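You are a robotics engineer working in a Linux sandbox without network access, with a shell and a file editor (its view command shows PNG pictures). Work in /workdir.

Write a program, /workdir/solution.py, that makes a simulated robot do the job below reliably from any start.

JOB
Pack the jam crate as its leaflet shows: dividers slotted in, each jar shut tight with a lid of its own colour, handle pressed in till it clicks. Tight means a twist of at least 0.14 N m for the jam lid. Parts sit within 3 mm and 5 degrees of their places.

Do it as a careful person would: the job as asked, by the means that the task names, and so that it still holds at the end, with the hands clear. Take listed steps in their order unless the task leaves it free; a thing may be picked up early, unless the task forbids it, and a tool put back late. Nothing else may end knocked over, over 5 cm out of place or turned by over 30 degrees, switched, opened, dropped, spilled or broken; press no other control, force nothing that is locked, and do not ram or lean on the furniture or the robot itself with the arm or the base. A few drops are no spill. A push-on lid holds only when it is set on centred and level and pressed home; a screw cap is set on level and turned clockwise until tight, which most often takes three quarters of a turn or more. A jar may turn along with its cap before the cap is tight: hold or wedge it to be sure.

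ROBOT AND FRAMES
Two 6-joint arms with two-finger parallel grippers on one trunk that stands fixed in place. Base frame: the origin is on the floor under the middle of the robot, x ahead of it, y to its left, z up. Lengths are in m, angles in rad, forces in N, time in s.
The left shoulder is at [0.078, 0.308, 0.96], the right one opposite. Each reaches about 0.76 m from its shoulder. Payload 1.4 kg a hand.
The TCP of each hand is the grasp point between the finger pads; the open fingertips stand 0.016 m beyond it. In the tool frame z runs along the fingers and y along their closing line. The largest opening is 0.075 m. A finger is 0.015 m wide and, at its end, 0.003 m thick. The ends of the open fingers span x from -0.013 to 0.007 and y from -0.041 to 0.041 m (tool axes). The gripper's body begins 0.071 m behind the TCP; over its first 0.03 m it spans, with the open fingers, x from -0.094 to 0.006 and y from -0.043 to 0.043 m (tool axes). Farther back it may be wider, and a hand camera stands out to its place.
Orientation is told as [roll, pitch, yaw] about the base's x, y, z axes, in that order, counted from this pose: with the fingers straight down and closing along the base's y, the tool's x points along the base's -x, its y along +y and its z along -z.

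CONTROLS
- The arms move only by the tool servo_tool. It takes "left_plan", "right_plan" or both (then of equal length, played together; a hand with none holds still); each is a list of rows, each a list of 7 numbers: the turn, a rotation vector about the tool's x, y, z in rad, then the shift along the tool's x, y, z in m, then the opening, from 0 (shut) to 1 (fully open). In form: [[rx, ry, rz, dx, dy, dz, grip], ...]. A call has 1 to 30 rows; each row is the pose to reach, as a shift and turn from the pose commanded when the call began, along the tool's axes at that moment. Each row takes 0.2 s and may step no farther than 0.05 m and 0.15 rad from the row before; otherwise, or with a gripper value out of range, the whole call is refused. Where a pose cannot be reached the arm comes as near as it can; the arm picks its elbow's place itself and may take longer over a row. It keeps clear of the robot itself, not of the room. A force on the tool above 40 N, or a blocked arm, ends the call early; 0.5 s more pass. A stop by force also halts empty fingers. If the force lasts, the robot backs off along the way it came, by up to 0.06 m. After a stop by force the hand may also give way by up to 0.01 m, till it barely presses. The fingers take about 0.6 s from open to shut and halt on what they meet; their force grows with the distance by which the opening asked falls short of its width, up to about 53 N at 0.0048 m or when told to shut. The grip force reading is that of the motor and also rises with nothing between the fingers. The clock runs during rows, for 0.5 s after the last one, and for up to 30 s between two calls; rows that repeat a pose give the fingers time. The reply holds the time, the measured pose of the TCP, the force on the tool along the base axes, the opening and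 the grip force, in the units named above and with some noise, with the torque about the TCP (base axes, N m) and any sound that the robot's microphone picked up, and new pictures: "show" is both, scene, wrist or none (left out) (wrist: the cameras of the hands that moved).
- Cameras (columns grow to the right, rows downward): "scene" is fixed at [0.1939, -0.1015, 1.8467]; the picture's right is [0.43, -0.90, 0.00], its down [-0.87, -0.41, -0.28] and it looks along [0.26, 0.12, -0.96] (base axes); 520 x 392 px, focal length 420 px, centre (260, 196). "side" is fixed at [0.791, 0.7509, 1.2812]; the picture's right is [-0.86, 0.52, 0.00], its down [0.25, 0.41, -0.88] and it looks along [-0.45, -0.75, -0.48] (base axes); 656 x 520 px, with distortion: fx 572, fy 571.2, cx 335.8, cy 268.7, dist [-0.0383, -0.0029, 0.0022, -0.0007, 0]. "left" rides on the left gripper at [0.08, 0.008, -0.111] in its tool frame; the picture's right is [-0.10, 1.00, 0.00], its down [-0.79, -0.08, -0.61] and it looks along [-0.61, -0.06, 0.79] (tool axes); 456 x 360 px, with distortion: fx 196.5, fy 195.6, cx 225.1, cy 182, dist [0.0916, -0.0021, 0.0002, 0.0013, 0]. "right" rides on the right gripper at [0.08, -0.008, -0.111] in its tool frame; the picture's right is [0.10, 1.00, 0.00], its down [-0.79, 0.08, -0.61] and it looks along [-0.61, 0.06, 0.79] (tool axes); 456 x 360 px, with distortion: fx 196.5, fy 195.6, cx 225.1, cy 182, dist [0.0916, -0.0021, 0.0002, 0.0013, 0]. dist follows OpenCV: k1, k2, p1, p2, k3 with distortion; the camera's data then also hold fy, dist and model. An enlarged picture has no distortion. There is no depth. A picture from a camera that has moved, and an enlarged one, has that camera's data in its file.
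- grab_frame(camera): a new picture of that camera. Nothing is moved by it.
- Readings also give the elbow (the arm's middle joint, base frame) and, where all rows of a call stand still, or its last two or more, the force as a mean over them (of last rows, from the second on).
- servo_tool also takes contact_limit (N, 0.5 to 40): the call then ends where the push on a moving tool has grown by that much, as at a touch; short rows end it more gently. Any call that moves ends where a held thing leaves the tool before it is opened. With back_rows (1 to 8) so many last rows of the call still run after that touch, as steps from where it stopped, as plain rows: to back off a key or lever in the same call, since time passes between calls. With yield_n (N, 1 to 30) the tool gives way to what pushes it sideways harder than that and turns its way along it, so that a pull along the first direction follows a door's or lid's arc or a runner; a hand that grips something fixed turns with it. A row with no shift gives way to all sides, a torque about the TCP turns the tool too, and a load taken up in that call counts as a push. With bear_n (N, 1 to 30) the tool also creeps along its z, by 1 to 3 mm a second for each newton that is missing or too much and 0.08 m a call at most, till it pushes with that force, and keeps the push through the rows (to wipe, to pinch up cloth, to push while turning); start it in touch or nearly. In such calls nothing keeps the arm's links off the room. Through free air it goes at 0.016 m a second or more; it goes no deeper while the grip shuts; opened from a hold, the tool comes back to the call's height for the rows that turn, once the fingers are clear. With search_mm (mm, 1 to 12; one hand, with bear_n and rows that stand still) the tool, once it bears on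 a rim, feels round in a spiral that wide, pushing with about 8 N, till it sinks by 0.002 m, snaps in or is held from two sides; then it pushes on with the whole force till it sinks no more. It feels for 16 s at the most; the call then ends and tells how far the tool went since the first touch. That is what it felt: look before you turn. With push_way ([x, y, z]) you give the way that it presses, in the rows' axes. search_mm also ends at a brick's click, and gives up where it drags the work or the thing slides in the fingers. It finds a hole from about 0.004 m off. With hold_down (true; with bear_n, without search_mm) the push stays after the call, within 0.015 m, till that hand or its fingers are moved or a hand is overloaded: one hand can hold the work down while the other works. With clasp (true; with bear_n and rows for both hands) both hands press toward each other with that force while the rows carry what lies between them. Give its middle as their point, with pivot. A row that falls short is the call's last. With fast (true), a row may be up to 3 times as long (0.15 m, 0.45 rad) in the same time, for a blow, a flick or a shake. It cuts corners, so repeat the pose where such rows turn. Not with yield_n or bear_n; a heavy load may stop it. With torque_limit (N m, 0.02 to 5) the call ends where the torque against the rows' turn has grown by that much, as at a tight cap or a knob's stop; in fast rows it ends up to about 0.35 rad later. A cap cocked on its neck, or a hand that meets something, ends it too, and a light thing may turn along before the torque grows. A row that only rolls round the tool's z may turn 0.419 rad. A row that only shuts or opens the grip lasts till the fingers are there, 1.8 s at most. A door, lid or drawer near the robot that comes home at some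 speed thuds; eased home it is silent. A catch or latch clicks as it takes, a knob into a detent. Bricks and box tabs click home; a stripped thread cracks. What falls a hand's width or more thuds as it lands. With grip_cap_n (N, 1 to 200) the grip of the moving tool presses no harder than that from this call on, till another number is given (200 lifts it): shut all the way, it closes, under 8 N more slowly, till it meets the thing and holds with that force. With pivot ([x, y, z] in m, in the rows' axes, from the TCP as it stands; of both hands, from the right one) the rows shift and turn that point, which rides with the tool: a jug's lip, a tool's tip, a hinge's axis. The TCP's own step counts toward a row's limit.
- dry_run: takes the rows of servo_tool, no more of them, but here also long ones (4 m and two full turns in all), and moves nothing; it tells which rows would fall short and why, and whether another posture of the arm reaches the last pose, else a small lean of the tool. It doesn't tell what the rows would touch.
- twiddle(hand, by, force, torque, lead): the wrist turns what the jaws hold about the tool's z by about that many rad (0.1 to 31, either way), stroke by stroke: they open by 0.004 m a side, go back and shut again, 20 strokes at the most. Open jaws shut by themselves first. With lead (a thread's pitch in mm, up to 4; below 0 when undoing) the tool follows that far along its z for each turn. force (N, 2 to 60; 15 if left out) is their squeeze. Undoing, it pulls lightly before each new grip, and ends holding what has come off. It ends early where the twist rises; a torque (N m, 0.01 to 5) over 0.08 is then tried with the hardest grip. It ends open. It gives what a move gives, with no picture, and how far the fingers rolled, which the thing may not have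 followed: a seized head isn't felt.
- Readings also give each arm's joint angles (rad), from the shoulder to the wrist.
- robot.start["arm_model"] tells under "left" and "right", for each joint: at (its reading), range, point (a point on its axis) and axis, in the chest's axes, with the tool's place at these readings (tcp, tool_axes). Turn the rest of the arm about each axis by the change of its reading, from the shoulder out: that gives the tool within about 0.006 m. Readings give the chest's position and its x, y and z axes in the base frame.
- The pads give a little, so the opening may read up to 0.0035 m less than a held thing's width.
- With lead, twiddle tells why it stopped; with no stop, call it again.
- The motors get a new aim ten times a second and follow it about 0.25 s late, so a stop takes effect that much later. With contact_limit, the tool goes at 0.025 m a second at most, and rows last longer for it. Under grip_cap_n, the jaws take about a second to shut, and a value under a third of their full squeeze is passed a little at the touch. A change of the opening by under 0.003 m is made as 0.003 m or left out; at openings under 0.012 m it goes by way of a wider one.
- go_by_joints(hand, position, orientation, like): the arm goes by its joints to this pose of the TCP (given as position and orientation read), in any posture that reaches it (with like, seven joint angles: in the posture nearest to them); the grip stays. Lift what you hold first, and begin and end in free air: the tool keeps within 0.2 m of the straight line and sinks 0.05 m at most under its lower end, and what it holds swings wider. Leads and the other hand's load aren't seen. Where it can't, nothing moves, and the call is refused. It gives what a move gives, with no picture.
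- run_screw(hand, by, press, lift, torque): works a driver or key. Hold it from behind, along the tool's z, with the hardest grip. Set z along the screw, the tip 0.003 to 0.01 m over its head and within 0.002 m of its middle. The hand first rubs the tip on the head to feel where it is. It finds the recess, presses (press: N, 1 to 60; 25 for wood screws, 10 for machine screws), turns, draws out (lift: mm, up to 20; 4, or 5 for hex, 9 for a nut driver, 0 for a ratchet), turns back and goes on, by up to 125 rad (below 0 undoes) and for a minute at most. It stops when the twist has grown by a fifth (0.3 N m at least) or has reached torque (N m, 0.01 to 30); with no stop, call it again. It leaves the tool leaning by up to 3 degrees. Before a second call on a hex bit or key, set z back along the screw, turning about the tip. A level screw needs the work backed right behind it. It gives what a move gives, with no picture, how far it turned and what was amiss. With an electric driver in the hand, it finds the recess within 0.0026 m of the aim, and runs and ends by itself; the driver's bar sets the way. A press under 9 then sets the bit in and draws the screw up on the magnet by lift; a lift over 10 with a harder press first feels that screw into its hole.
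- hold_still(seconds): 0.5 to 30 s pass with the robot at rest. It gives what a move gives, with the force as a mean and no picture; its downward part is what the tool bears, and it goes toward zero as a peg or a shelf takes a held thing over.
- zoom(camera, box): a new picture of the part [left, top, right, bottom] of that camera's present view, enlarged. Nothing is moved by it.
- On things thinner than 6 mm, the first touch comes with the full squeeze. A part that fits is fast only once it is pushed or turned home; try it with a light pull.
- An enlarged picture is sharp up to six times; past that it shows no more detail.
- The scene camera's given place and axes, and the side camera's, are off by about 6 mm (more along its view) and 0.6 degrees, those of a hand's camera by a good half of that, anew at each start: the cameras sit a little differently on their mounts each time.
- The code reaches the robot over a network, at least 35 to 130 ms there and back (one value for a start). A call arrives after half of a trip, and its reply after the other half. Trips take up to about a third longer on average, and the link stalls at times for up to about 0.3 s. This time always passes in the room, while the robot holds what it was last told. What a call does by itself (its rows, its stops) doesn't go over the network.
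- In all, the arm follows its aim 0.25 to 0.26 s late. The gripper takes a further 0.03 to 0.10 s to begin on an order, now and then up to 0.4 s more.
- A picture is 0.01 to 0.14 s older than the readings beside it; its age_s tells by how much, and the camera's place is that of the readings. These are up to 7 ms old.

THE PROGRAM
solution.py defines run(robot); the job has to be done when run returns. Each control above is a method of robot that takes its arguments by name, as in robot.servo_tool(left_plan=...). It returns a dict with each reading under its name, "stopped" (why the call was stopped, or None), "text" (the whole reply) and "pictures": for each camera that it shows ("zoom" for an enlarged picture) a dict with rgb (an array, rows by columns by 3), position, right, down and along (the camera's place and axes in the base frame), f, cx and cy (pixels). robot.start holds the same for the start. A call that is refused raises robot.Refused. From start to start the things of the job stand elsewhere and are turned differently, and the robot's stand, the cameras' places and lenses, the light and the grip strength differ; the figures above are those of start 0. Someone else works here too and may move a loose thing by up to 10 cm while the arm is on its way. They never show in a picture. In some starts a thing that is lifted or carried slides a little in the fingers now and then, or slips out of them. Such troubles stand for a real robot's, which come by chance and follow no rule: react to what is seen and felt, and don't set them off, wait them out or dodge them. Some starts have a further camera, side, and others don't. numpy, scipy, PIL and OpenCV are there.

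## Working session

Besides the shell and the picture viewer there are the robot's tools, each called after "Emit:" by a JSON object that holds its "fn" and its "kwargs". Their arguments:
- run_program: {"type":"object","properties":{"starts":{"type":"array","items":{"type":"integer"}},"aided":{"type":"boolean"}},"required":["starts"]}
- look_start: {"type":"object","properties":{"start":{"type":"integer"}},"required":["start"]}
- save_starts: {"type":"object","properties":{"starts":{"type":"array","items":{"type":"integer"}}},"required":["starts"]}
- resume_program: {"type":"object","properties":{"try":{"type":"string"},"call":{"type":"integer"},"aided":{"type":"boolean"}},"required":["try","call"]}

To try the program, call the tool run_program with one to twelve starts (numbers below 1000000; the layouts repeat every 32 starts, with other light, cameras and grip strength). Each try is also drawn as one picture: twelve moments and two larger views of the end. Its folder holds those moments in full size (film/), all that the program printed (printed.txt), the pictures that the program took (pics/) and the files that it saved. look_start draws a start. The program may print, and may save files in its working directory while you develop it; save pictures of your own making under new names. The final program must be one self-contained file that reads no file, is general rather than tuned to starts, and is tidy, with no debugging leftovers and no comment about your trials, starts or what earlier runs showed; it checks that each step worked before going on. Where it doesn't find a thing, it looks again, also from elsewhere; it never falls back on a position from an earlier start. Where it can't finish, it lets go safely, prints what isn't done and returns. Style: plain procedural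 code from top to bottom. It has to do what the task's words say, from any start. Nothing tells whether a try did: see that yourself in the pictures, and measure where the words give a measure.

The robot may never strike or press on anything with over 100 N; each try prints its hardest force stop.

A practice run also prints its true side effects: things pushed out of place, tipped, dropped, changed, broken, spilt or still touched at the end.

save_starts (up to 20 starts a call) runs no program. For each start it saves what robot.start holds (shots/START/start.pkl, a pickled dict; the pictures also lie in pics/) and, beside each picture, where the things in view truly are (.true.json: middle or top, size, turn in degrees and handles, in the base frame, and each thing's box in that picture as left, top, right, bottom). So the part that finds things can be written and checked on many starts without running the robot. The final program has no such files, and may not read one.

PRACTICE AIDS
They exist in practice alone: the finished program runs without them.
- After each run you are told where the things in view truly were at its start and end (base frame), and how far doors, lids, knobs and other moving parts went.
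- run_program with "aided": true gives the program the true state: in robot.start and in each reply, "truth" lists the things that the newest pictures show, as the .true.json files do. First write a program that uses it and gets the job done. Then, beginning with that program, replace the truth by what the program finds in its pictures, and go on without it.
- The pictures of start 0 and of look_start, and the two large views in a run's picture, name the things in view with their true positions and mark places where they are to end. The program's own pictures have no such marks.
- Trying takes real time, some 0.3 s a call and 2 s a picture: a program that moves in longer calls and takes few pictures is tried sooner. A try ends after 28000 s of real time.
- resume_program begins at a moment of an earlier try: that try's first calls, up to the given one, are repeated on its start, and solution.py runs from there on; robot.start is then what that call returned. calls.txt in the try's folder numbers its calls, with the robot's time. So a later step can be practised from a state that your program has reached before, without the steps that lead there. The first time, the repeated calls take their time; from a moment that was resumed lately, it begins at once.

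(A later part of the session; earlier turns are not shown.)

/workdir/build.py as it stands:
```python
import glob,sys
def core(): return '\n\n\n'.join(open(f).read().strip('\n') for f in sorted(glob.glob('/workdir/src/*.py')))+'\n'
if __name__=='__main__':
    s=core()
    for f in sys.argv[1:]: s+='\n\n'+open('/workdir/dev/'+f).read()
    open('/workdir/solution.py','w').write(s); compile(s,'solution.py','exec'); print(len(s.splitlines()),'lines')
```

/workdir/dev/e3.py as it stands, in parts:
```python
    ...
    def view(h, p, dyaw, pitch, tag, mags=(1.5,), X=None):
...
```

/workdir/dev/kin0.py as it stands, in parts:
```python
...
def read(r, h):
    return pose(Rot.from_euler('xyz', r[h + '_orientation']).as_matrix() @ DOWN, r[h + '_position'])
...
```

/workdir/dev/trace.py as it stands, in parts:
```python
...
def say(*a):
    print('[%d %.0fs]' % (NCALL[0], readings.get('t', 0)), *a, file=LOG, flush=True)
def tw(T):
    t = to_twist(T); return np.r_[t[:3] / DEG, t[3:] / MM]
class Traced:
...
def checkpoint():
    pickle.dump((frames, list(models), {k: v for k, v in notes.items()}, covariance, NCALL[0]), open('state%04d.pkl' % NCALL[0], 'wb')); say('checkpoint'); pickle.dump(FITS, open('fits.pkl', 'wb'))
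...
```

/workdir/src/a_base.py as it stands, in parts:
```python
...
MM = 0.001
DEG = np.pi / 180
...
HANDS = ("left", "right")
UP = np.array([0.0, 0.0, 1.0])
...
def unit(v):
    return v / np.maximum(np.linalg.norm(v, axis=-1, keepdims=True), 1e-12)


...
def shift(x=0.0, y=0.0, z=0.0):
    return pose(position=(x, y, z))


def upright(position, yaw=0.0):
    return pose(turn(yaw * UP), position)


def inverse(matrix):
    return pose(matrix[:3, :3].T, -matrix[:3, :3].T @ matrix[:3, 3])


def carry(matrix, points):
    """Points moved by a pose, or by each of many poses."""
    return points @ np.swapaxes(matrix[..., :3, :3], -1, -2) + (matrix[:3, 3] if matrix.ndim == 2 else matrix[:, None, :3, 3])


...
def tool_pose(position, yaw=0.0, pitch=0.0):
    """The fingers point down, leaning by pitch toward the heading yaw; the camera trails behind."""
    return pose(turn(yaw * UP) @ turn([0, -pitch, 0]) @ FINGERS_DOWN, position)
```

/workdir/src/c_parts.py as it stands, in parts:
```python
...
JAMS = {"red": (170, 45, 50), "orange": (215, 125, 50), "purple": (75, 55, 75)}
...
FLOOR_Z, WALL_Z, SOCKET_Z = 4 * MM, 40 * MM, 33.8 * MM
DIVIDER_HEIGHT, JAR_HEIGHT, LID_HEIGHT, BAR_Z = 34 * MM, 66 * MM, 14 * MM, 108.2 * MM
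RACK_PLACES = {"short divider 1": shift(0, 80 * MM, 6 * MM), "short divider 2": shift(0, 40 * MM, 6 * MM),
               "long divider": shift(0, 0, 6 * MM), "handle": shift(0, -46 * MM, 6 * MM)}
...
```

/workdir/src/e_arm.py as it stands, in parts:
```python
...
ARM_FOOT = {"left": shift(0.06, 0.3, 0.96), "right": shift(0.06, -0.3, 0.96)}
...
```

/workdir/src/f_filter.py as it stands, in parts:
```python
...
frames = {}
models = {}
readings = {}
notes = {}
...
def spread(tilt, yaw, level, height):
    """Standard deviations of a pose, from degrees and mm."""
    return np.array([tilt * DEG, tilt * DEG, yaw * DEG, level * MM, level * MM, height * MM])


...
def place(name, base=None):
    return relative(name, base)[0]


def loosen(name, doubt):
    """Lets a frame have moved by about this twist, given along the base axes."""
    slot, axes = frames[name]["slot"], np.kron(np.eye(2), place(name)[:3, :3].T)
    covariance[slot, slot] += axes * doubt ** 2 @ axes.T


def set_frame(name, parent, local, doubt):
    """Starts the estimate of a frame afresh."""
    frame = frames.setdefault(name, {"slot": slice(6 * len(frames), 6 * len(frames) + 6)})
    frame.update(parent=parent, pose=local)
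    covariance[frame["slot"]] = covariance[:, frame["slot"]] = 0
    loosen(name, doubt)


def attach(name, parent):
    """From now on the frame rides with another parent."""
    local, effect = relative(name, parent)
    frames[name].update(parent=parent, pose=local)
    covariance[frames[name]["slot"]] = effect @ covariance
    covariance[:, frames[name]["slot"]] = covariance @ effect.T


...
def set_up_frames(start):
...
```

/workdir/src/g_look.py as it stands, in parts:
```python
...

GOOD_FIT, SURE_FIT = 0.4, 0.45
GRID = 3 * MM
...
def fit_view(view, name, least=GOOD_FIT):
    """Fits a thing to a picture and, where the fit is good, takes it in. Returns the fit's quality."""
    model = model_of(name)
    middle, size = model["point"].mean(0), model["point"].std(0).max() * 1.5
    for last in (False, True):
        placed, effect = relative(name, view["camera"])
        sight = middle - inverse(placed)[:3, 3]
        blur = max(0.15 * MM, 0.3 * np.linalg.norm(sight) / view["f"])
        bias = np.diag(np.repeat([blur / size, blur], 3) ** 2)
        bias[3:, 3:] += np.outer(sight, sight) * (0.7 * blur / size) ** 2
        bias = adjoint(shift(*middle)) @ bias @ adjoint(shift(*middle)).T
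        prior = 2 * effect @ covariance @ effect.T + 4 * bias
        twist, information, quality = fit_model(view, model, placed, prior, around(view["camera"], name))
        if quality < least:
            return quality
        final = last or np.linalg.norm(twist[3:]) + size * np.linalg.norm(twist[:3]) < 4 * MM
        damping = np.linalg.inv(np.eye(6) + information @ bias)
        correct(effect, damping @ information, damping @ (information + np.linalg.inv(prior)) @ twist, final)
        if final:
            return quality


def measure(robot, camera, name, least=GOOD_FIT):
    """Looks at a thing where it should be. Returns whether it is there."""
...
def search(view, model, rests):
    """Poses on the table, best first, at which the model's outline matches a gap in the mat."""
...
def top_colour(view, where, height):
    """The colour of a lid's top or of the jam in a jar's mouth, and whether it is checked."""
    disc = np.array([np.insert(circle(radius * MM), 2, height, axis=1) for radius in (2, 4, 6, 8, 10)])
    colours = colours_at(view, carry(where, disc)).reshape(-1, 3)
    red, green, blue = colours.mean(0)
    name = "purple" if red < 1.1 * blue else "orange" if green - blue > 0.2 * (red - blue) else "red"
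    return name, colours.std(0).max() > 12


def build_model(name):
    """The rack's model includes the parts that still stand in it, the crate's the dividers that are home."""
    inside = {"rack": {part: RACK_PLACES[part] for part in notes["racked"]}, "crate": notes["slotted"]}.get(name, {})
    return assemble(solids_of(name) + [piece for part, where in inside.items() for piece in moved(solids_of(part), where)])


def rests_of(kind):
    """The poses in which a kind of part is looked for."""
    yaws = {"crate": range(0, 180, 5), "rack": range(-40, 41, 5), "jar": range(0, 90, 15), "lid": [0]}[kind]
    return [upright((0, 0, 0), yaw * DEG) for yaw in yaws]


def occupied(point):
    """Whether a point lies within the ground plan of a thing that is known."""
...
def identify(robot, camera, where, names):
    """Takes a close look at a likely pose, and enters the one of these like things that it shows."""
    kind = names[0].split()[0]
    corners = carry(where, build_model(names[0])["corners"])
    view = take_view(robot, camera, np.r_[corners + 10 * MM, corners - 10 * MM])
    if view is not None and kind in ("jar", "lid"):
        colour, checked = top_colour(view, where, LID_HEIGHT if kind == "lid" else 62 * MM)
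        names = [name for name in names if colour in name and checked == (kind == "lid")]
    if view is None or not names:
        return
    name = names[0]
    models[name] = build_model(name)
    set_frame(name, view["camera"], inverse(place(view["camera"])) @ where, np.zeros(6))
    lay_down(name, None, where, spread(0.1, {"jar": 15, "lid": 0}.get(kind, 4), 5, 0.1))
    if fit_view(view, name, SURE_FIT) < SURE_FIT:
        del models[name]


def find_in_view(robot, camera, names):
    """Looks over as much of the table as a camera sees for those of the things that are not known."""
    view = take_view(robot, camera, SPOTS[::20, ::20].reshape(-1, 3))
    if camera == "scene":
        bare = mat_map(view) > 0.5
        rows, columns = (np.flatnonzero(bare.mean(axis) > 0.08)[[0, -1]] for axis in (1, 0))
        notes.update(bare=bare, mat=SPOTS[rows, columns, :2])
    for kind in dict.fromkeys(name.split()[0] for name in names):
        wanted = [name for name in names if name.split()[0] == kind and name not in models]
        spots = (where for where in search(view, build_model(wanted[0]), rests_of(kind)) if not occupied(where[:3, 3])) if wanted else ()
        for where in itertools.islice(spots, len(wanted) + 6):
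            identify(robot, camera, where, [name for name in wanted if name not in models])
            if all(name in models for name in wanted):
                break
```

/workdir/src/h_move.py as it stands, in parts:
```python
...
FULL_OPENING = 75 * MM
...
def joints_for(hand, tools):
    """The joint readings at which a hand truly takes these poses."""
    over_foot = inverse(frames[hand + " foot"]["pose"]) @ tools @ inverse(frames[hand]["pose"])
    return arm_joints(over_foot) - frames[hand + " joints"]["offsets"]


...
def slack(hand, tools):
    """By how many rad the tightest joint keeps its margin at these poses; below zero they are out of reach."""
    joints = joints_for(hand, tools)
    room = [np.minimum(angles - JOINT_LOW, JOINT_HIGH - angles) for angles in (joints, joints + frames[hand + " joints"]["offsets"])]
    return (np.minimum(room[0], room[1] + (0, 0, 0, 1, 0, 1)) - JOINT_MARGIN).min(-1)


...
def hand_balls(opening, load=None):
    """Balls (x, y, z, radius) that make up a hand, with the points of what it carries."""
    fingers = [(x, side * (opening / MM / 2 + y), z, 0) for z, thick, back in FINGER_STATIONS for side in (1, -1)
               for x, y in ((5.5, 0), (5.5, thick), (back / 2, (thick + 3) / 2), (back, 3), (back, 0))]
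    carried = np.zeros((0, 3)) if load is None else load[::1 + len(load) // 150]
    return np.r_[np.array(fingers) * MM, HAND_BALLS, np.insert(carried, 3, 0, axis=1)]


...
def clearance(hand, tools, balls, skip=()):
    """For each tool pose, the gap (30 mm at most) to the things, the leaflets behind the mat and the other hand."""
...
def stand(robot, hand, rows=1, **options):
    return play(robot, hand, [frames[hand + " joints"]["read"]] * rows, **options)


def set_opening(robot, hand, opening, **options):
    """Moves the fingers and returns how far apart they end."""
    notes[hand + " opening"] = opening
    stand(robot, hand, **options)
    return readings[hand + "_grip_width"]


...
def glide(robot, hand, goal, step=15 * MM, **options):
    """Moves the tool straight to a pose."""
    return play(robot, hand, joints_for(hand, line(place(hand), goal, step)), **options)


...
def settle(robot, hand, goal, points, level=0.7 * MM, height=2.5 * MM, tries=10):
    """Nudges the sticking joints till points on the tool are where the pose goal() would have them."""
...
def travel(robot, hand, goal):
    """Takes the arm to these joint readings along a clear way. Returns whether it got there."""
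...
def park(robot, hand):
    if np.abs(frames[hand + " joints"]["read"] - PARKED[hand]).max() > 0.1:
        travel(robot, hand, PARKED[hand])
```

View /workdir/v/a.png

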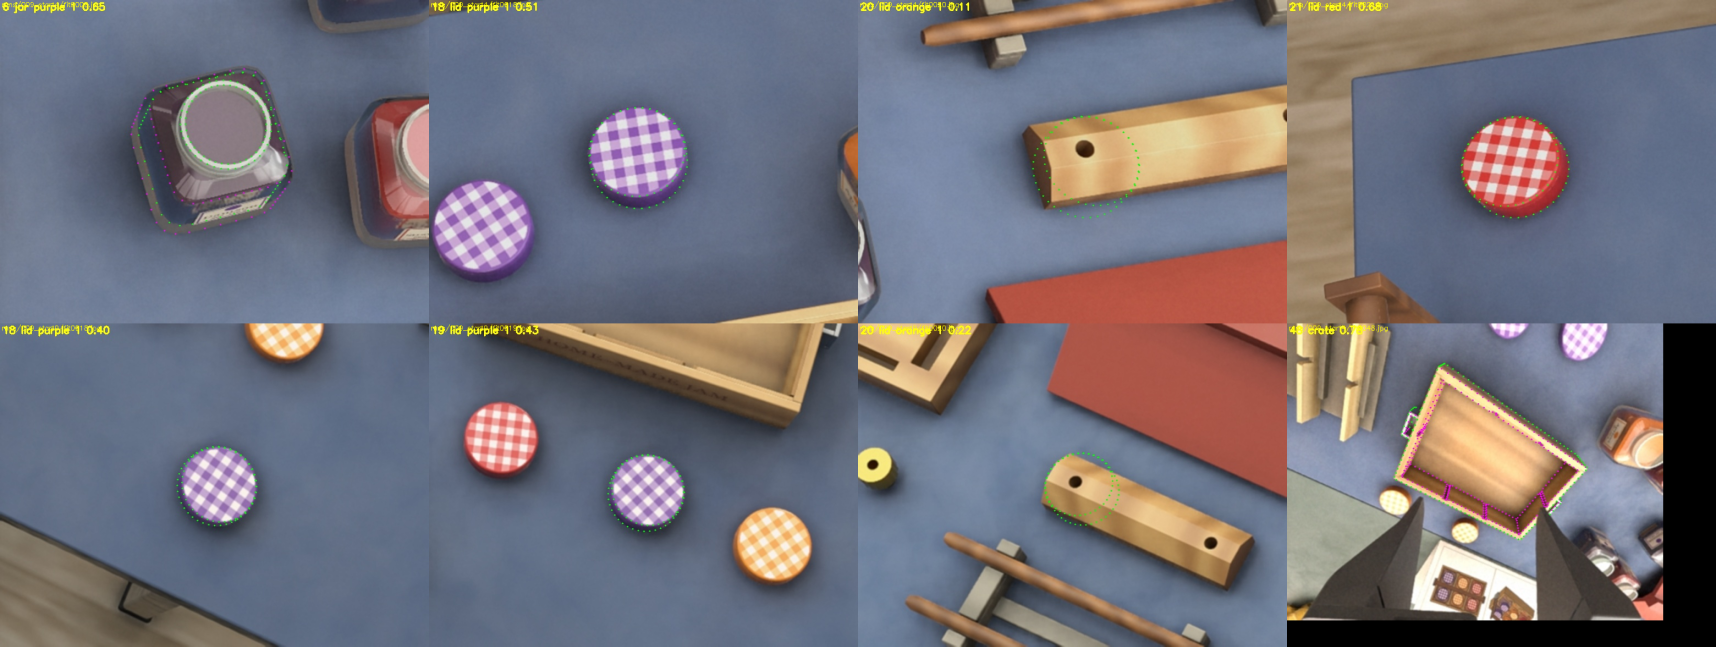

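```bash
cd /workdir; python3 - <<'E'
s=open('src/g_look.py').read()
s=s.replace("GOOD_FIT, SURE_FIT = 0.4, 0.45","GOOD_FIT, SURE_FIT = 0.35, 0.35")
s=s.replace("0.3 * np.linalg.norm(sight) / view","0.5 * np.linalg.norm(sight) / view")
s=s.replace("red, green, blue = colours.mean(0)",'red, green, blue = np.median(colours, axis=0)')
s=s.replace('if colour in name and checked == (kind == "lid")]','if colour in name and (checked or kind == "jar")]').replace("else 62 * MM)","else 58 * MM)")
a=s.index('    for kind in dict.fromkeys')
s=s[:a]+'''    for kind in dict.fromkeys(name.split()[0] for name in names if name not in models):
        wanted = [name for name in names if name.split()[0] == kind and name not in models]
        to_camera, tries = inverse(place(view["camera"])), len(wanted) + 6
        for where in search(view, build_model(wanted[0]), rests_of(kind)):
            where[:2, 3] = carry(place(view["camera"]) @ to_camera, where[:3, 3])[:2]
            if wanted and tries and not occupied(where[:3, 3]):
                identify(robot, camera, where, wanted)
                wanted, tries = [name for name in wanted if name not in models], tries - 1
'''
open('src/g_look.py','w').write(s)
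E
cat > src/i_plan.py <<'E'
# ---------------------------------------------------------------- choosing a hand and a grasp

PAD = np.array([-1, 0, 9]) * MM
TIP_CORNERS = np.array([(5.1, 0, 16), (-7.3, 0, 16)]) * MM
PITCHES = np.arange(0, 46, 5) * DEG
WIDTHS = {"short": 4 * MM, "long": 4 * MM, "jar": 34 * MM, "lid": 39.7 * MM, "handle": 13.8 * MM, "crate": 7 * MM}
LIFTS = {"short": 50 * MM, "long": 50 * MM, "jar": 80 * MM, "lid": 40 * MM, "handle": 40 * MM, "crate": 30 * MM}


def kind_of(name):
    return name.split()[0]


def pinch(x, y, lowest, yaw, pitch):
    """The tool pose whose pads lie over a point, with the fingertips reaching down to the height lowest."""
    tool = tool_pose((0, 0, 0), yaw, pitch)
    pad = carry(tool, PAD)
    return shift(x - pad[0], y - pad[1], lowest - carry(tool, TIP_CORNERS)[:, 2].min()) @ tool


def grasps_of(name):
    """Tool poses in the frame of an upright part, each with a cost."""
    kind = kind_of(name)
    if kind in ("jar", "lid"):
        lowest = 53.5 * MM if kind == "jar" else 1.5 * MM
        ways = [(0, lowest, yaw * DEG, 0) for yaw in np.arange(0, 360, 7.5)]
    else:
        places = {"short": (-13, 13), "long": (0, -45, 45), "handle": (0, -25, 25)}[kind]
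        lowest = BAR_Z - 11 * MM if kind == "handle" else 15 * MM
        ways = [(x * MM, lowest, yaw, abs(x) / 15) for x in places for yaw in (0, np.pi)]
    options = [(pinch(x, 0, lowest, yaw, pitch), cost + ((pitch - 10 * DEG) / (12 * DEG)) ** 2)
               for x, lowest, yaw, cost in ways for pitch in PITCHES]
    return tuple(np.array(column) for column in zip(*options))


def plan_transfer(name, goals, hands=HANDS):
    """The best (cost, hand, grasp, index of the goal) to take a part from where it is to one of these poses."""
    grasps, costs = grasps_of(name)
    lift, balls = shift(z=LIFTS[kind_of(name)]), hand_balls(WIDTHS[kind_of(name)] + 14 * MM)
    options = []
    for hand, (index, goal) in itertools.product(hands, enumerate(goals)):
        ends = [place(name) @ grasps, goal @ grasps]
        room = np.min([slack(hand, up @ end) for end in ends for up in (np.eye(4), lift)], axis=0)
        strain = costs + 12 * (0.2 - room).clip(0)
        best = [k for k in np.argsort(strain) if room[k] > 0][:60]
        if best:
            gaps = np.min([clearance(hand, end[best], balls, [name]) for end in ends], axis=0)
            options += [(strain[k] + max(0, 7 - gap / MM), hand, grasps[k], index) for k, gap in zip(best, gaps) if gap > MM]
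    return min(options, key=lambda option: option[0], default=None)
E
cat > src/j_handle.py <<'E'
# ---------------------------------------------------------------- picking up and setting down

def height_over(name, base, home):
    return (place(name, base)[2, 3] - home[2, 3])


def pick(robot, hand, name, grasp):
    """Takes a part with this grasp and lifts it. Returns whether it hangs in the hand."""
    kind = kind_of(name)
    notes[hand + " opening"] = WIDTHS[kind] + 18 * MM

    def over(height):
        return shift(z=height) @ place(name) @ grasp

    if not travel(robot, hand, joints_for(hand, over(50 * MM))):
        return False
    if frames[name]["parent"] == "rack":
        measure(robot, hand, "rack")
    if not measure(robot, hand, name):
        return False
    glide(robot, hand, over(22 * MM))
    if not measure(robot, hand, name):
        return False
    settle(robot, hand, lambda: over(20 * MM), PAD[None], level=1.2 * MM, height=4 * MM)
    glide(robot, hand, over(0), 5 * MM, contact_limit=6)
    settle(robot, hand, lambda: over(0), PAD[None], level=1.0 * MM, height=1.3 * MM, tries=5)
    measure(robot, hand, name)
    say('before close', tw(inverse(over(0)) @ place(hand)))
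    width = set_opening(robot, hand, 0)
    say('width', width, readings[hand + '_grasp_force'])
    if not -4 * MM < width - WIDTHS[kind] < 2 * MM:
        return False
    attach(name, hand)
    loosen(name, spread(1, 1.5, 1.2, 0.5))
    measure(robot, hand, name)
    say('in hand', tw(grasp @ place(name, hand)))
    glide(robot, hand, shift(z=25 * MM) @ place(hand), 8 * MM)
    loosen(name, spread(0.7, 0.5, 0.3, 0.3))
    ok = measure(robot, hand, name)
    say('lifted', tw(grasp @ place(name, hand)))
    return ok


def insert(robot, hand, name, home, entry):
    """Lowers the held part to its home in the crate's frame; entry is how far above that it meets the crate."""
    corners = models[name]["corners"]
    feet = corners[corners[:, 2] < corners[:, 2].min() + MM]

    def over(height):
        return place("crate") @ shift(z=height) @ home @ inverse(place(name, hand))

    def off():
        return tw(inverse(home) @ place(name, "crate"))

    if not travel(robot, hand, joints_for(hand, over(entry + 20 * MM))):
        return False
    loosen(name, spread(0.5, 0.3, 0.3, 0.3))
    for attempt in range(4):
        measure(robot, hand, "crate")
        measure(robot, hand, name)
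        glide(robot, hand, over(entry + 5 * MM), 8 * MM)
        measure(robot, hand, "crate")
        ok = settle(robot, hand, lambda: over(entry + 4 * MM), carry(place(name, hand), feet))
        say('settled', ok, off())
        glide(robot, hand, over(-6 * MM), 4 * MM, contact_limit=6)
        say('down', off())
        loosen("crate", spread(0.05, 0.7, 1, 0.05))
        loosen(name, spread(0.5, 0.3, 0.3, 0.3))
        measure(robot, hand, "crate")
        measure(robot, hand, name)
        say('seen', off())
        if height_over(name, "crate", home) < 2.5 * MM:
            return True
        glide(robot, hand, over(entry + 8 * MM), 8 * MM)
    return False


def let_go(robot, hand, name, parent):
    set_opening(robot, hand, WIDTHS[kind_of(name)] + 12 * MM)
    attach(name, parent)
    loosen(name, spread(1, 1, 1, 1))
    glide(robot, hand, shift(z=35 * MM) @ place(hand), 10 * MM)


def unrack(name):
    notes["racked"].remove(name)
    models["rack"], models[name] = build_model("rack"), build_model(name)
    set_frame(name, "rack", RACK_PLACES[name], np.array([0.7 * DEG, 0.1 * DEG, 0.3 * DEG, 1 * MM, 0.3 * MM, 0.1 * MM]))


def calibrate(robot, hand):
    """Learns where a hand's camera sits from the fingers, and where the hand truly is from the crate."""
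    middle = place("crate")[:3, 3]
    toward = unit((middle - ARM_FOOT[hand][:3, 3]) * (1, 1, 0))
    for index, swing in enumerate((0, 0.7, -0.7)):
        tools = np.array([tool_pose(middle + 0.15 * UP - back * toward, np.arctan2(toward[1], toward[0]) + swing, pitch)
                          for back in (0.05, 0.1, 0.15) for pitch in PITCHES[:7]])
        reachable = tools[slack(hand, tools) > 0]
        if len(reachable) and travel(robot, hand, joints_for(hand, reachable[0])):
            for opening in (30 * MM, FULL_OPENING) if index == 0 else ():
                set_opening(robot, hand, opening)
                measure(robot, hand, hand)
            measure(robot, hand, "crate")
    park(robot, hand)
E
cat > dev/e7.py <<'E'
JARS=[f"jar {c} {k}" for c in JAMS for k in (1,2)]; LIDS=[f"lid {c} {k}" for c in JAMS for k in (1,2)]
def run(robot):
    robot = Traced(robot); set_up_frames(robot.start)
    for h in HANDS: park(robot,h)
    find_in_view(robot,'scene',['crate','rack',*JARS,*LIDS])
    print(len(models))
    for h in HANDS: calibrate(robot,h)
    checkpoint()
    for name,x in (('short divider 1',-28.5),('short divider 2',28.5),('long divider',0)):
        unrack(name)
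        homes=[upright((x*MM,0,FLOOR_Z),a+(np.pi/2 if x else 0)) for a in (0,np.pi)]
        plan=plan_transfer(name,[place('crate')@g for g in homes])
        if plan is None: print('no plan',name); break
        cost,h,g,k=plan; say('PLAN',name,cost,h,tw(g),k)
        if not pick(robot,h,name,g): print('pick failed',name); break
        ok=insert(robot,h,name,homes[k],36*MM); print(name,ok)
        if not ok: break
        let_go(robot,h,name,'crate'); measure(robot,h,'crate'); measure(robot,h,name); say('left at',tw(inverse(homes[k])@place(name,'crate')))
        notes['slotted'][name]=homes[k]; del models[name]; models['crate']=build_model('crate')
    checkpoint()
E
python3 build.py trace.py e7.py
```

```text
1164 lines
```

Emit:
{"fn": "run_program", "kwargs": {"starts": [4]}}

```text
start 4: the program ran to its end; ended at 96 s after 97 calls; force stops 0; side effects: jc cross0 is still touched; picture: runs/010_start4/film.png
truly, at the start (base frame, m): jam crate middle [0.461, -0.09, 0.76], turned -89.0 degrees; short divider middle [0.454, -0.245, 0.763], turned 5.0 degrees; short divider middle [0.458, -0.285, 0.763], turned 5.0 degrees; long divider middle [0.461, -0.325, 0.763], turned 5.0 degrees; strawberry jam jar middle [0.347, 0.103, 0.773], turned -99.0 degrees; strawberry jam jar middle [0.512, 0.195, 0.773], turned 84.0 degrees; apricot jam jar middle [0.348, 0.024, 0.773], turned 19.0 degrees; apricot jam jar middle [0.312, 0.21, 0.773], turned -170.0 degrees; damson jam jar middle [0.491, 0.115, 0.773], turned -86.0 degrees; damson jam jar middle [0.423, 0.197, 0.773], turned -3.0 degrees; jam lid middle [0.273, 0.067, 0.747], turned 46.0 degrees; jam lid middle [0.285, -0.356, 0.747], turned -107.0 degrees; jam lid middle [0.577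, -0.17, 0.747], turned 99.0 degrees; jam lid middle [0.573, -0.061, 0.747], turned 150.0 degrees; jam lid middle [0.334, -0.149, 0.747], turned 115.0 degrees; jam lid middle [0.312, -0.083, 0.747], turned -179.0 degrees
truly, at the end (base frame, m): jam crate middle [0.461, -0.09, 0.76], turned -89.0 degrees; short divider middle [0.462, -0.119, 0.802], turned 0.0 degrees; short divider middle [0.458, -0.285, 0.763], turned 5.0 degrees; long divider middle [0.461, -0.325, 0.763], turned 5.0 degrees; strawberry jam jar middle [0.347, 0.103, 0.773], turned -99.0 degrees; strawberry jam jar middle [0.512, 0.195, 0.773], turned 84.0 degrees; apricot jam jar middle [0.348, 0.024, 0.773], turned 19.0 degrees; apricot jam jar middle [0.312, 0.21, 0.773], turned -170.0 degrees; damson jam jar middle [0.491, 0.115, 0.773], turned -86.0 degrees; damson jam jar middle [0.423, 0.197, 0.773], turned -3.0 degrees; jam lid middle [0.273, 0.067, 0.747], turned 46.0 degrees; jam lid middle [0.285, -0.356, 0.747], turned -107.0 degrees; jam lid middle [0.577, -0.17, 0.747], turned 99.0 degrees; jam lid middle [0.573, -0.061, 0.747], turned 150.0 degrees; jam lid middle [0.334, -0.149, 0.747], turned 115.0 degrees; jam lid middle [0.312, -0.083, 0.747], turned -179.0 degrees
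14
short divider 1 False
```

```bash
cd /workdir; sed -n '/checkpoint/,$p' runs/010_start4/trace.txt | cut -c1-210
```

```text
[45 59s] checkpoint
[45 59s] PLAN short divider 1 2.9361259377334776 right [  0.  170.    0.  -15.5   0.   31.6] 1
[47 63s] fit right rack q 0.71 n 533 moved [-0.5 -0.   0.1 -0.5 -1.6  0.9] 
[48 63s] fit right short divider 1 q 0.76 n 71 moved [ 0.2 -0.   0.1 -0.2  0.2  0.1] 
[50 65s] fit right short divider 1 q 0.77 n 71 moved [-0.3 -0.  -0.1 -0.2 -0.9 -0.4] 
[51 65s]    call servo_tool {'contact_limit': 6} F [0.3, -0.3, 0.4] M [0.01, 0.05, 0.05] w 0.0216 None []
[53 67s] fit right short divider 1 q 0.71 n 70 moved [-0.2  0.  -0.2  0.  -0.9  0.1] 
[53 67s] before close [-0.2 -0.   0.1  0.2  0.5  0.9]
[54 68s] width 0.0033 52.9
[55 68s] fit right short divider 1 q 0.72 n 29 moved [-0.2 -0.1 -0.2 -0.2  0.5  0.2] 
[55 68s] in hand [-0.2 -0.  -0.3  0.2 -0.2  1.4]
[57 70s] fit right short divider 1 q 0.77 n 33 moved [ 0.2 -0.   0.1 -0.   0.2  0.1] 
[57 70s] lifted [-0.  -0.  -0.2  0.1  0.   1.4]
[59 73s] fit right crate q 0.72 n 394 moved [-0.3 -0.   0.   1.4 -1.3  0.7] 
[60 73s] fit right short divider 1 q 0.82 n 33 moved [-0.1 -0.1  0.1  0.1  0.   0. ] 
[62 75s] fit right crate q 0.73 n 382 moved [-0.   0.1 -0.  -0.1 -0.3  0. ] 
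[66 78s] settled True [-0.   0.   0.3 -0.8 -0.2 37.6]
[67 78s]    call servo_tool {'contact_limit': 6} F [0.1, -0.2, -0.3] M [0.01, -0.05, 0.01] w 0.0033 stopped in row 2 (right hand): the force on the tool changed by as much as  []
[67 80s] down [ 0.  -0.2  0.1  0.9 -0.5 38.3]
[68 80s] fit right crate q 0.72 n 378 moved [-0.   0.  -0.1 -0.3 -0.3  0.4] 
[69 80s] fit right short divider 1 q 0.80 n 33 moved [ 0.  -0.1  0.   0.1  0.   0. ] 
[69 80s] seen [-0.  -0.2  0.2  0.6  0.3 37.9]
[71 81s] fit right crate q 0.73 n 380 moved [-0.1 -0.   0.   0.6  0.3  0.4] 
[72 81s] fit right short divider 1 q 0.80 n 33 moved [ 0.  -0.1  0.   0.1  0.   0. ] 
[74 82s] fit right crate q 0.73 n 379 moved [-0.   0.  -0.  -0.3  0.1  0.1] 
[74 82s] settled True [-0.1  0.1 -0.2 -0.   0.1 40. ]
[75 82s]    call servo_tool {'contact_limit': 6} F [-0.8, -0.3, 0.2] M [0.02, -0.03, 0.02] w 0.0033 stopped in row 6 (right hand): the force on the tool changed by as much as  []
[75 84s] down [ 0.3 -0.1  0.  -0.4  1.2 32.4]
[76 84s] fit right crate q 0.73 n 376 moved [-0.  -0.   0.   0.3 -0.1 -0.2] 
[77 84s] fit right short divider 1 q 0.79 n 33 moved [ 0. -0.  0.  0.  0.  0.] 
[77 84s] seen [ 0.2 -0.1 -0.  -0.3  0.9 32.3]
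[79 85s] fit right crate q 0.72 n 378 moved [-0.   0.1 -0.  -0.5 -0.  -0.1] 
[80 85s] fit right short divider 1 q 0.78 n 33 moved [ 0. -0. -0.  0.  0.  0.] 
[82 86s] fit right crate q 0.73 n 381 moved [ 0.   0.1 -0.1 -0.6 -0.3 -0. ] 
[85 90s] settled True [ 0.1 -0.2 -0.1  0.5 -0.2 40.5]
[86 90s]    call servo_tool {'contact_limit': 6} F [-0.8, -0.6, 0.0] M [0.03, -0.02, 0.0] w 0.0033 stopped in row 4 (right hand): the force on the tool changed by as much as  []
[86 91s] down [ 0.2 -0.4 -0.   1.2  0.2 35.3]
[87 91s] fit right crate q 0.74 n 377 moved [-0.  -0.  -0.1 -0.4 -0.3 -0.1] 
[88 91s] fit right short divider 1 q 0.81 n 33 moved [ 0. -0. -0.  0. -0. -0.] 
[88 91s] seen [ 0.2 -0.4 -0.   0.9  0.4 35. ]
[90 92s] fit right crate q 0.73 n 379 moved [-0.  -0.  -0.  -0.3 -0.   0.2] 
[91 92s] fit right short divider 1 q 0.81 n 33 moved [-0. -0. -0. -0. -0.  0.] 
[93 94s] fit right crate q 0.71 n 379 moved [-0.  -0.   0.  -0.  -0.2 -0. ] 
[93 94s] settled True [-0.1  0.1 -0.1 -0.2 -0.3 40.4]
[94 94s]    call servo_tool {'contact_limit': 6} F [0.3, -0.3, -0.6] M [0.02, 0.01, 0.01] w 0.0033 stopped in row 4 (right hand): the force on the tool changed by as much as  []
[94 95s] down [ 0.1 -0.2 -0.   1.5  1.3 38.9]
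[95 95s] fit right crate q 0.73 n 380 moved [-0.   0.   0.1  0.5  0.  -0.2] 
[96 95s] fit right short divider 1 q 0.80 n 33 moved [ 0. -0. -0.  0.  0. -0.] 
[96 95s] seen [ 0.1 -0.2 -0.1  1.6  0.6 38.4]
[97 96s] checkpoint
```

```bash
cd /workdir; python3 - <<'E'
s=open('src/j_handle.py').read()
s=s.replace("glide(robot, hand, over(0), 5 * MM, contact_limit=6)","glide(robot, hand, over(0), 6 * MM)")
s=s.replace('''        glide(robot, hand, over(-6 * MM), 4 * MM, contact_limit=6)
        say('down', off())
''','''        glide(robot, hand, over(entry - 12 * MM), 6 * MM)
        say('entered', off(), readings[hand + '_wrist_force'])
        if height_over(name, "crate", home) > entry - 5 * MM:
            stand(robot, hand, 3, bear_n=8, search_mm=3, push_way=downward(hand))
            say('searched', off())
        if height_over(name, "crate", home) < entry - 5 * MM:
            glide(robot, hand, shift(z=-height_over(name, "crate", home) - 7 * MM) @ place(hand), 6 * MM)
        say('down', off(), readings[hand + '_wrist_force'])
''')
s=s.replace('''def pick(''','''def downward(hand):
    """Straight down, along the tool's axes."""
    return (-place(hand)[2, :3]).tolist()


def pick(''')
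open('src/j_handle.py','w').write(s)
s=open('dev/e7.py').read()
s=s.replace('''    checkpoint()
''','''    checkpoint()
''')+'''    for name in JARS:
        col={'red':1,'orange':0,'purple':-1}[name.split()[1]]*np.sign(place('crate')[1,0]); row=(1 if name[-1]=='1' else -1)*np.sign(place('crate')[0,1])
        homes=[upright((col*57*MM,row*28.7*MM,FLOOR_Z),a*np.pi/2) for a in range(4)]
        plan=plan_transfer(name,[place('crate')@g for g in homes])
        if plan is None: print('no plan',name); continue
        cost,h,g,k=plan; say('PLAN',name,cost,h,tw(g),k)
        park(robot,HANDS[h=='left'])
        if not pick(robot,h,name,g): print('pick failed',name); break
        ok=insert(robot,h,name,homes[k],36*MM); print(name,ok)
        if not ok: break
        let_go(robot,h,name,'crate'); measure(robot,h,'crate'); measure(robot,h,name); say('left at',tw(inverse(homes[k])@place(name,'crate')))
    checkpoint()
'''
open('dev/e7.py','w').write(s)
E
python3 build.py trace.py e7.py
```

```text
1187 lines
```

Emit:
{"fn": "run_program", "kwargs": {"starts": [4,9]}}

```text
start 4: the program ran to its end; ended at 218 s after 210 calls; force stops 0; side effects: jc damson0 is still touched; picture: runs/011_start4/film.png
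truly, at the start (base frame, m): jam crate middle [0.461, -0.09, 0.76], turned -89.0 degrees; short divider middle [0.454, -0.245, 0.763], turned 5.0 degrees; short divider middle [0.458, -0.285, 0.763], turned 5.0 degrees; long divider middle [0.461, -0.325, 0.763], turned 5.0 degrees; strawberry jam jar middle [0.347, 0.103, 0.773], turned -99.0 degrees; strawberry jam jar middle [0.512, 0.195, 0.773], turned 84.0 degrees; apricot jam jar middle [0.348, 0.024, 0.773], turned 19.0 degrees; apricot jam jar middle [0.312, 0.21, 0.773], turned -170.0 degrees; damson jam jar middle [0.491, 0.115, 0.773], turned -86.0 degrees; damson jam jar middle [0.423, 0.197, 0.773], turned -3.0 degrees; jam lid middle [0.273, 0.067, 0.747], turned 46.0 degrees; jam lid middle [0.285, -0.356, 0.747], turned -107.0 degrees; jam lid middle [0.577, -0.17, 0.747], turned 99.0 degrees; jam lid middle [0.573, -0.061, 0.747], turned 150.0 degrees; jam lid middle [0.334, -0.149, 0.747], turned 115.0 degrees; jam lid middle [0.312, -0.083, 0.747], turned -179.0 degrees
truly, at the end (base frame, m): jam crate middle [0.461, -0.089, 0.76], turned -90.0 degrees; short divider middle [0.461, -0.117, 0.762], turned 0.0 degrees; short divider middle [0.46, -0.061, 0.762], turned 0.0 degrees; long divider middle [0.461, -0.325, 0.763], turned 5.0 degrees; strawberry jam jar middle [0.49, -0.034, 0.778], turned -180.0 degrees; strawberry jam jar middle [0.512, 0.195, 0.773], turned 84.0 degrees; apricot jam jar middle [0.436, -0.09, 0.778], turned -179.0 degrees; apricot jam jar middle [0.49, -0.088, 0.778], turned -180.0 degrees; damson jam jar middle [0.481, 0.108, 0.774], turned -85.0 degrees; damson jam jar middle [0.423, 0.197, 0.773], turned -3.0 degrees; jam lid middle [0.273, 0.067, 0.747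], turned 46.0 degrees; jam lid middle [0.285, -0.356, 0.747], turned -107.0 degrees; jam lid middle [0.577, -0.17, 0.747], turned 99.0 degrees; jam lid middle [0.573, -0.061, 0.747], turned 150.0 degrees; jam lid middle [0.334, -0.149, 0.747], turned 115.0 degrees; jam lid middle [0.312, -0.083, 0.747], turned -179.0 degrees
14
short divider 1 True
short divider 2 True
no plan long divider
jar red 1 True
no plan jar red 2
jar orange 1 True
jar orange 2 True
jar purple 1 False

start 9: the program ran to its end; ended at 184 s after 164 calls; force stops 0; side effects: jc strawberry0 is still touched; picture: runs/011_start9/film.png
truly, at the start (base frame, m): jam crate middle [0.515, -0.08, 0.76], turned -90.0 degrees; short divider middle [0.53, -0.228, 0.763], turned 1.0 degrees; short divider middle [0.531, -0.268, 0.763], turned 1.0 degrees; long divider middle [0.532, -0.308, 0.763], turned 1.0 degrees; strawberry jam jar middle [0.319, 0.202, 0.773], turned 112.0 degrees; strawberry jam jar middle [0.505, 0.209, 0.773], turned -57.0 degrees; apricot jam jar middle [0.481, 0.104, 0.773], turned 24.0 degrees; apricot jam jar middle [0.415, 0.22, 0.773], turned -137.0 degrees; damson jam jar middle [0.562, 0.072, 0.773], turned 23.0 degrees; damson jam jar middle [0.348, 0.107, 0.773], turned 167.0 degrees; jam lid middle [0.409, -0.104, 0.747], turned -79.0 degrees; jam lid middle [0.366, -0.387, 0.747], turned -149.0 degrees; jam lid middle [0.334, 0.013, 0.747], turned -39.0 degrees; jam lid middle [0.356, -0.22, 0.747], turned -31.0 degrees; jam lid middle [0.338, -0.291, 0.747], turned -140.0 degrees; jam lid middle [0.337, -0.105, 0.747], turned -120.0 degrees
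truly, at the end (base frame, m): jam crate middle [0.545, -0.065, 0.76], turned -96.0 degrees; short divider middle [0.543, -0.093, 0.762], turned -6.0 degrees; short divider middle [0.555, -0.036, 0.78], turned -6.0 degrees; long divider middle [0.532, -0.305, 0.763], turned 2.0 degrees; strawberry jam jar middle [0.313, 0.191, 0.774], turned 112.0 degrees; strawberry jam jar middle [0.505, 0.209, 0.773], turned -57.0 degrees; apricot jam jar middle [0.481, 0.104, 0.773], turned 24.0 degrees; apricot jam jar middle [0.415, 0.22, 0.773], turned -137.0 degrees; damson jam jar middle [0.562, 0.072, 0.773], turned 23.0 degrees; damson jam jar middle [0.348, 0.107, 0.773], turned 167.0 degrees; jam lid middle [0.409, -0.104, 0.747], turned -79.0 degrees; jam lid middle [0.366, -0.387, 0.747], turned -149.0 degrees; jam lid middle [0.334, 0.013, 0.747], turned -39.0 degrees; jam lid middle [0.356, -0.22, 0.747], turned -31.0 degrees; jam lid middle [0.338, -0.291, 0.747], turned -140.0 degrees; jam lid middle [0.337, -0.105, 0.747], turned -120.0 degrees
14
short divider 1 True
short divider 2 False
no plan jar red 1
jar red 2 False
```

```bash
cd /workdir; for s in 4 9; do sed -n '/checkpoint/,$p' runs/011_start$s/trace.txt | grep -vE "] fit.*] $|width|before|in hand" | cut -c1-250 | head -64; done
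```

```text
[45 57s] checkpoint
[45 57s] PLAN short divider 1 2.9361259377334776 right [  0.  170.    0.  -15.5   0.   31.6] 1
[61 71s] lifted [-0.3  0.2 -0.1 -0.4 -0.  -0.2]
[69 79s] settled True [ 0.2 -0.1  0.   0.5  0.3 40.2]
[70 80s] entered [-0.2  0.4  0.  -1.  -0.1 26. ] [-1.3, -0.5, 0.2]
[71 82s] down [-0.2  0.1 -0.1 -0.1  0.6  0.8] [-1.2, -0.4, 4.0]
[73 82s] seen [-0.1  0.1 -0.   0.3 -0.   0.8]
[77 85s] left at [-0.2  0.2 -0.1 -0.8 -0.1  1.5]
[77 85s] PLAN short divider 2 2.9361259377334776 right [  0.  170.    0.  -15.5   0.   31.6] 1
[91 97s] lifted [-0.1 -0.2 -0.2  1.8 -0.   1.9]
[98 104s] settled True [-0.1  0.1  0.1 -0.4  0.6 38.6]
[99 106s] entered [-0.1 -0.3  0.2  0.   0.7 29.9] [-0.2, -0.2, 1.7]
[100 108s] down [-0.1 -0.2  0.1  0.1  0.6  0.7] [-1.0, -0.3, 5.1]
[102 108s] seen [-0.2 -0.   0.   0.1  0.1  1.1]
[106 111s] left at [-0.3  0.1  0.  -1.3  0.2  1. ]
[106 111s] checkpoint
[106 111s] PLAN jar red 1 0.6944444444444443 right [-151.7   74.8   26.7    2.4   -3.2   70.3] 2
[119 126s] lifted [-0.2  0.1 -0.1  1.2 -1.8 -0. ]
[127 134s] settled True [ 0.2 -0.2 -0.2 -0.1 -0.1 40.1]
[128 135s] entered [-0.  -0.1 -0.3  0.8  0.1 26.3] [0.3, -0.8, -0.5]
[129 137s] down [-0.  -0.1 -0.3  0.5  0.4  1.3] [1.4, 1.9, 4.0]
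[131 137s] seen [-0.1 -0.3 -0.4  1.7  0.8  1. ]
[135 140s] left at [ 0.  -0.2 -0.5  2.2  0.4  1.5]
[135 140s] PLAN jar orange 1 9.236437491395069 right [-93.9 122.4  25.2  -1.4  -5.2  69.9] 3
[151 156s] lifted [ 0.1  1.7 -4.  -2.2 -1.5 -1.4]
[159 166s] settled True [-0.1 -0.   0.  -0.8  0.3 39.1]
[160 167s] entered [-0.   0.2  0.1 -0.6  0.4 28.1] [-0.4, -0.9, -1.0]
[161 169s] down [ 0.   0.4  0.1  0.1 -0.   1.1] [1.8, 0.1, 5.7]
[163 169s] seen [-0.3  0.4  0.2  0.6 -0.2  1. ]
[167 172s] left at [-0.3  0.7  0.2 -0.6 -1.   1.7]
[167 172s] PLAN jar orange 2 6.091861772782602 right [ 79.6 161.4   0.   -0.6   0.8  69.5] 1
[181 187s] lifted [-0.  -0.   0.8  0.7 -0.7  0.8]
[191 200s] settled True [ 0.1  0.2 -0.1 -0.7  0.6 40. ]
[192 201s] entered [ 0.3 -0.2  0.4 -0.4 -0.2 25.4] [-2.9, -2.3, -0.7]
[193 203s] down [ 0.3 -0.2  0.3 -1.   1.3  0.3] [1.0, 1.5, 3.0]
[195 203s] seen [ 0.5 -0.1  0.4 -2.8  0.8  0.8]
[199 206s] left at [ 0.2 -0.7  1.  -2.3  0.8  0.7]
[199 206s] PLAN jar purple 1 10.56538441063213 right [-47.  138.4  14.8  -4.7  -3.6  69.5] 3
[210 218s] lifted [-0.2  0.3  0.8 -0.9 -0.5 -0.4]
[210 218s] checkpoint
[43 58s] checkpoint
[43 58s] PLAN short divider 1 2.9361259377333666 right [  0.  170.    0.  -15.5   0.   31.6] 1
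[60 74s] lifted [ 0.2  0.5  0.3  1.6  0.4 -0.7]
[66 80s] settled True [-0.1  0.  -0.4  0.2 -0.3 39.1]
[67 81s] entered [-0.   0.  -0.1 -0.   0.4 26.1] [-1.1, -1.4, 0.5]
[68 82s] down [-0.  -0.1 -0.1  1.1  0.3 -1.6] [0.4, 0.0, 4.6]
[70 82s] seen [-0.1 -0.   0.1  1.   0.8 -1. ]
[74 85s] left at [-0.4 -0.1 -0.1 -0.3  0.8 -3.1]
[74 85s] PLAN short divider 2 3.1438053958188696 right [  0.  165.    0.  -16.3   0.   31.8] 1
[91 99s] lifted [ 0.   0.2  0.  -0.6  0.1 -0.5]
[99 107s] settled True [-0.   0.  -0.2  0.5 -0.6 39.5]
[100 109s] entered [ 0.4 -0.8 -0.2  3.9  1.2 35.4] [1.6, 2.0, 3.8]
[101 109s]    call servo_tool {'bear_n': 8, 'search_mm': 3, 'push_way': [0.27519061439632675, -0.008262197515229436, 0.9613541812674402]} F [1.5, 1.0, 0.0] M [-0.04, -0.02, 0.01] w 0.0031 stopped in row 3 (right hand): it sank and bears again, or is 
[101 115s] searched [ 0.3 -4.8 -0.6 17.4  2.7 31. ]
[102 117s] down [ 1.9 -9.  -1.  36.4 10.6 25.3] [-3.9, -2.7, 8.6]
[103 117s] fit right crate q 0.23 n 372 moved [ 0.2 -0.4 -0.   6.6 -1.  -0.9] REJECTED
[104 117s] seen [ 1.9 -9.  -1.  36.9 10.6 25. ]
[109 120s] fit right crate q 0.13 n 401 moved [-0.1  0.2  0.5 -1.2 -0.1 -1.1] REJECTED
[113 124s] settled True [ 0.3 -0.1 -0.1  0.5  0.7 39.1]
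[114 126s] entered [ 0.4 -0.7  0.2  3.8  2.3 32.8] [-0.8, 0.2, 0.3]
[115 126s]    call servo_tool {'bear_n': 8, 'search_mm': 3, 'push_way': [0.2738939244046277, -0.010314523241146673, 0.9617045953849549]} F [-2.3, -1.2, 0.3] M [0.0, -0.04, -0.01] w 0.0031 stopped in row 3 (right hand): it sank and bears again, or is 
[115 132s] searched [ 1.3 -6.2 -0.2 19.9  5.6 30. ]
[116 134s] down [ 3.2 -9.5 -0.4 35.4 14.5 23.3] [-8.4, -4.6, 8.2]
[118 134s] seen [ 3.3 -9.3  2.6 20.2  7.9 24. ]
[128 143s] settled True [ 0.3 -0.1  0.1  0.3  0.2 39.1]
[129 144s] entered [ 0.1 -0.4 -0.2 -0.4  0.6 30.6] [3.6, 2.1, 0.0]
[130 146s] down [ 0.8 -2.6 -0.5  9.9  4.  25.1] [-0.9, 0.7, 7.3]
[132 146s] seen [ 0.6 -4.6 -1.1  8.4  3.5 24.1]
[145 156s] settled True [ 0.2 -0.4  0.   0.6  0.3 40.2]
[146 157s] entered [ 0.1 -0.5  0.   2.2  0.4 32.2] [3.2, 1.2, 1.3]
[147 157s]    call servo_tool {'bear_n': 8, 'search_mm': 3, 'push_way': [0.26335904133007415, -0.007498703593757827, 0.9646687435561063]} F [0.2, 0.1, -0.1] M [0.04, -0.04, 0.0] w 0.0031 stopped in row 3 (right hand): it sank and bears again, or is h
[147 166s] searched [  2.6 -13.3  -0.9  29.9  10.1  19. ]
[148 168s] down [  2.6 -13.2  -0.6  29.6   9.4  14.9] [0.7, 0.6, 11.1]
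[150 168s] seen [  3.  -12.9   1.9  14.5   4.5  16.7]
[151 170s] checkpoint
[151 170s] PLAN jar red 2 3.555334671987532 right [-58.  140.   15.5  -3.8  -3.8  69.9] 3
[164 184s] lifted [ 0.   0.1 -0.4 -1.2 -1.2  0.1]
[164 184s] checkpoint
```

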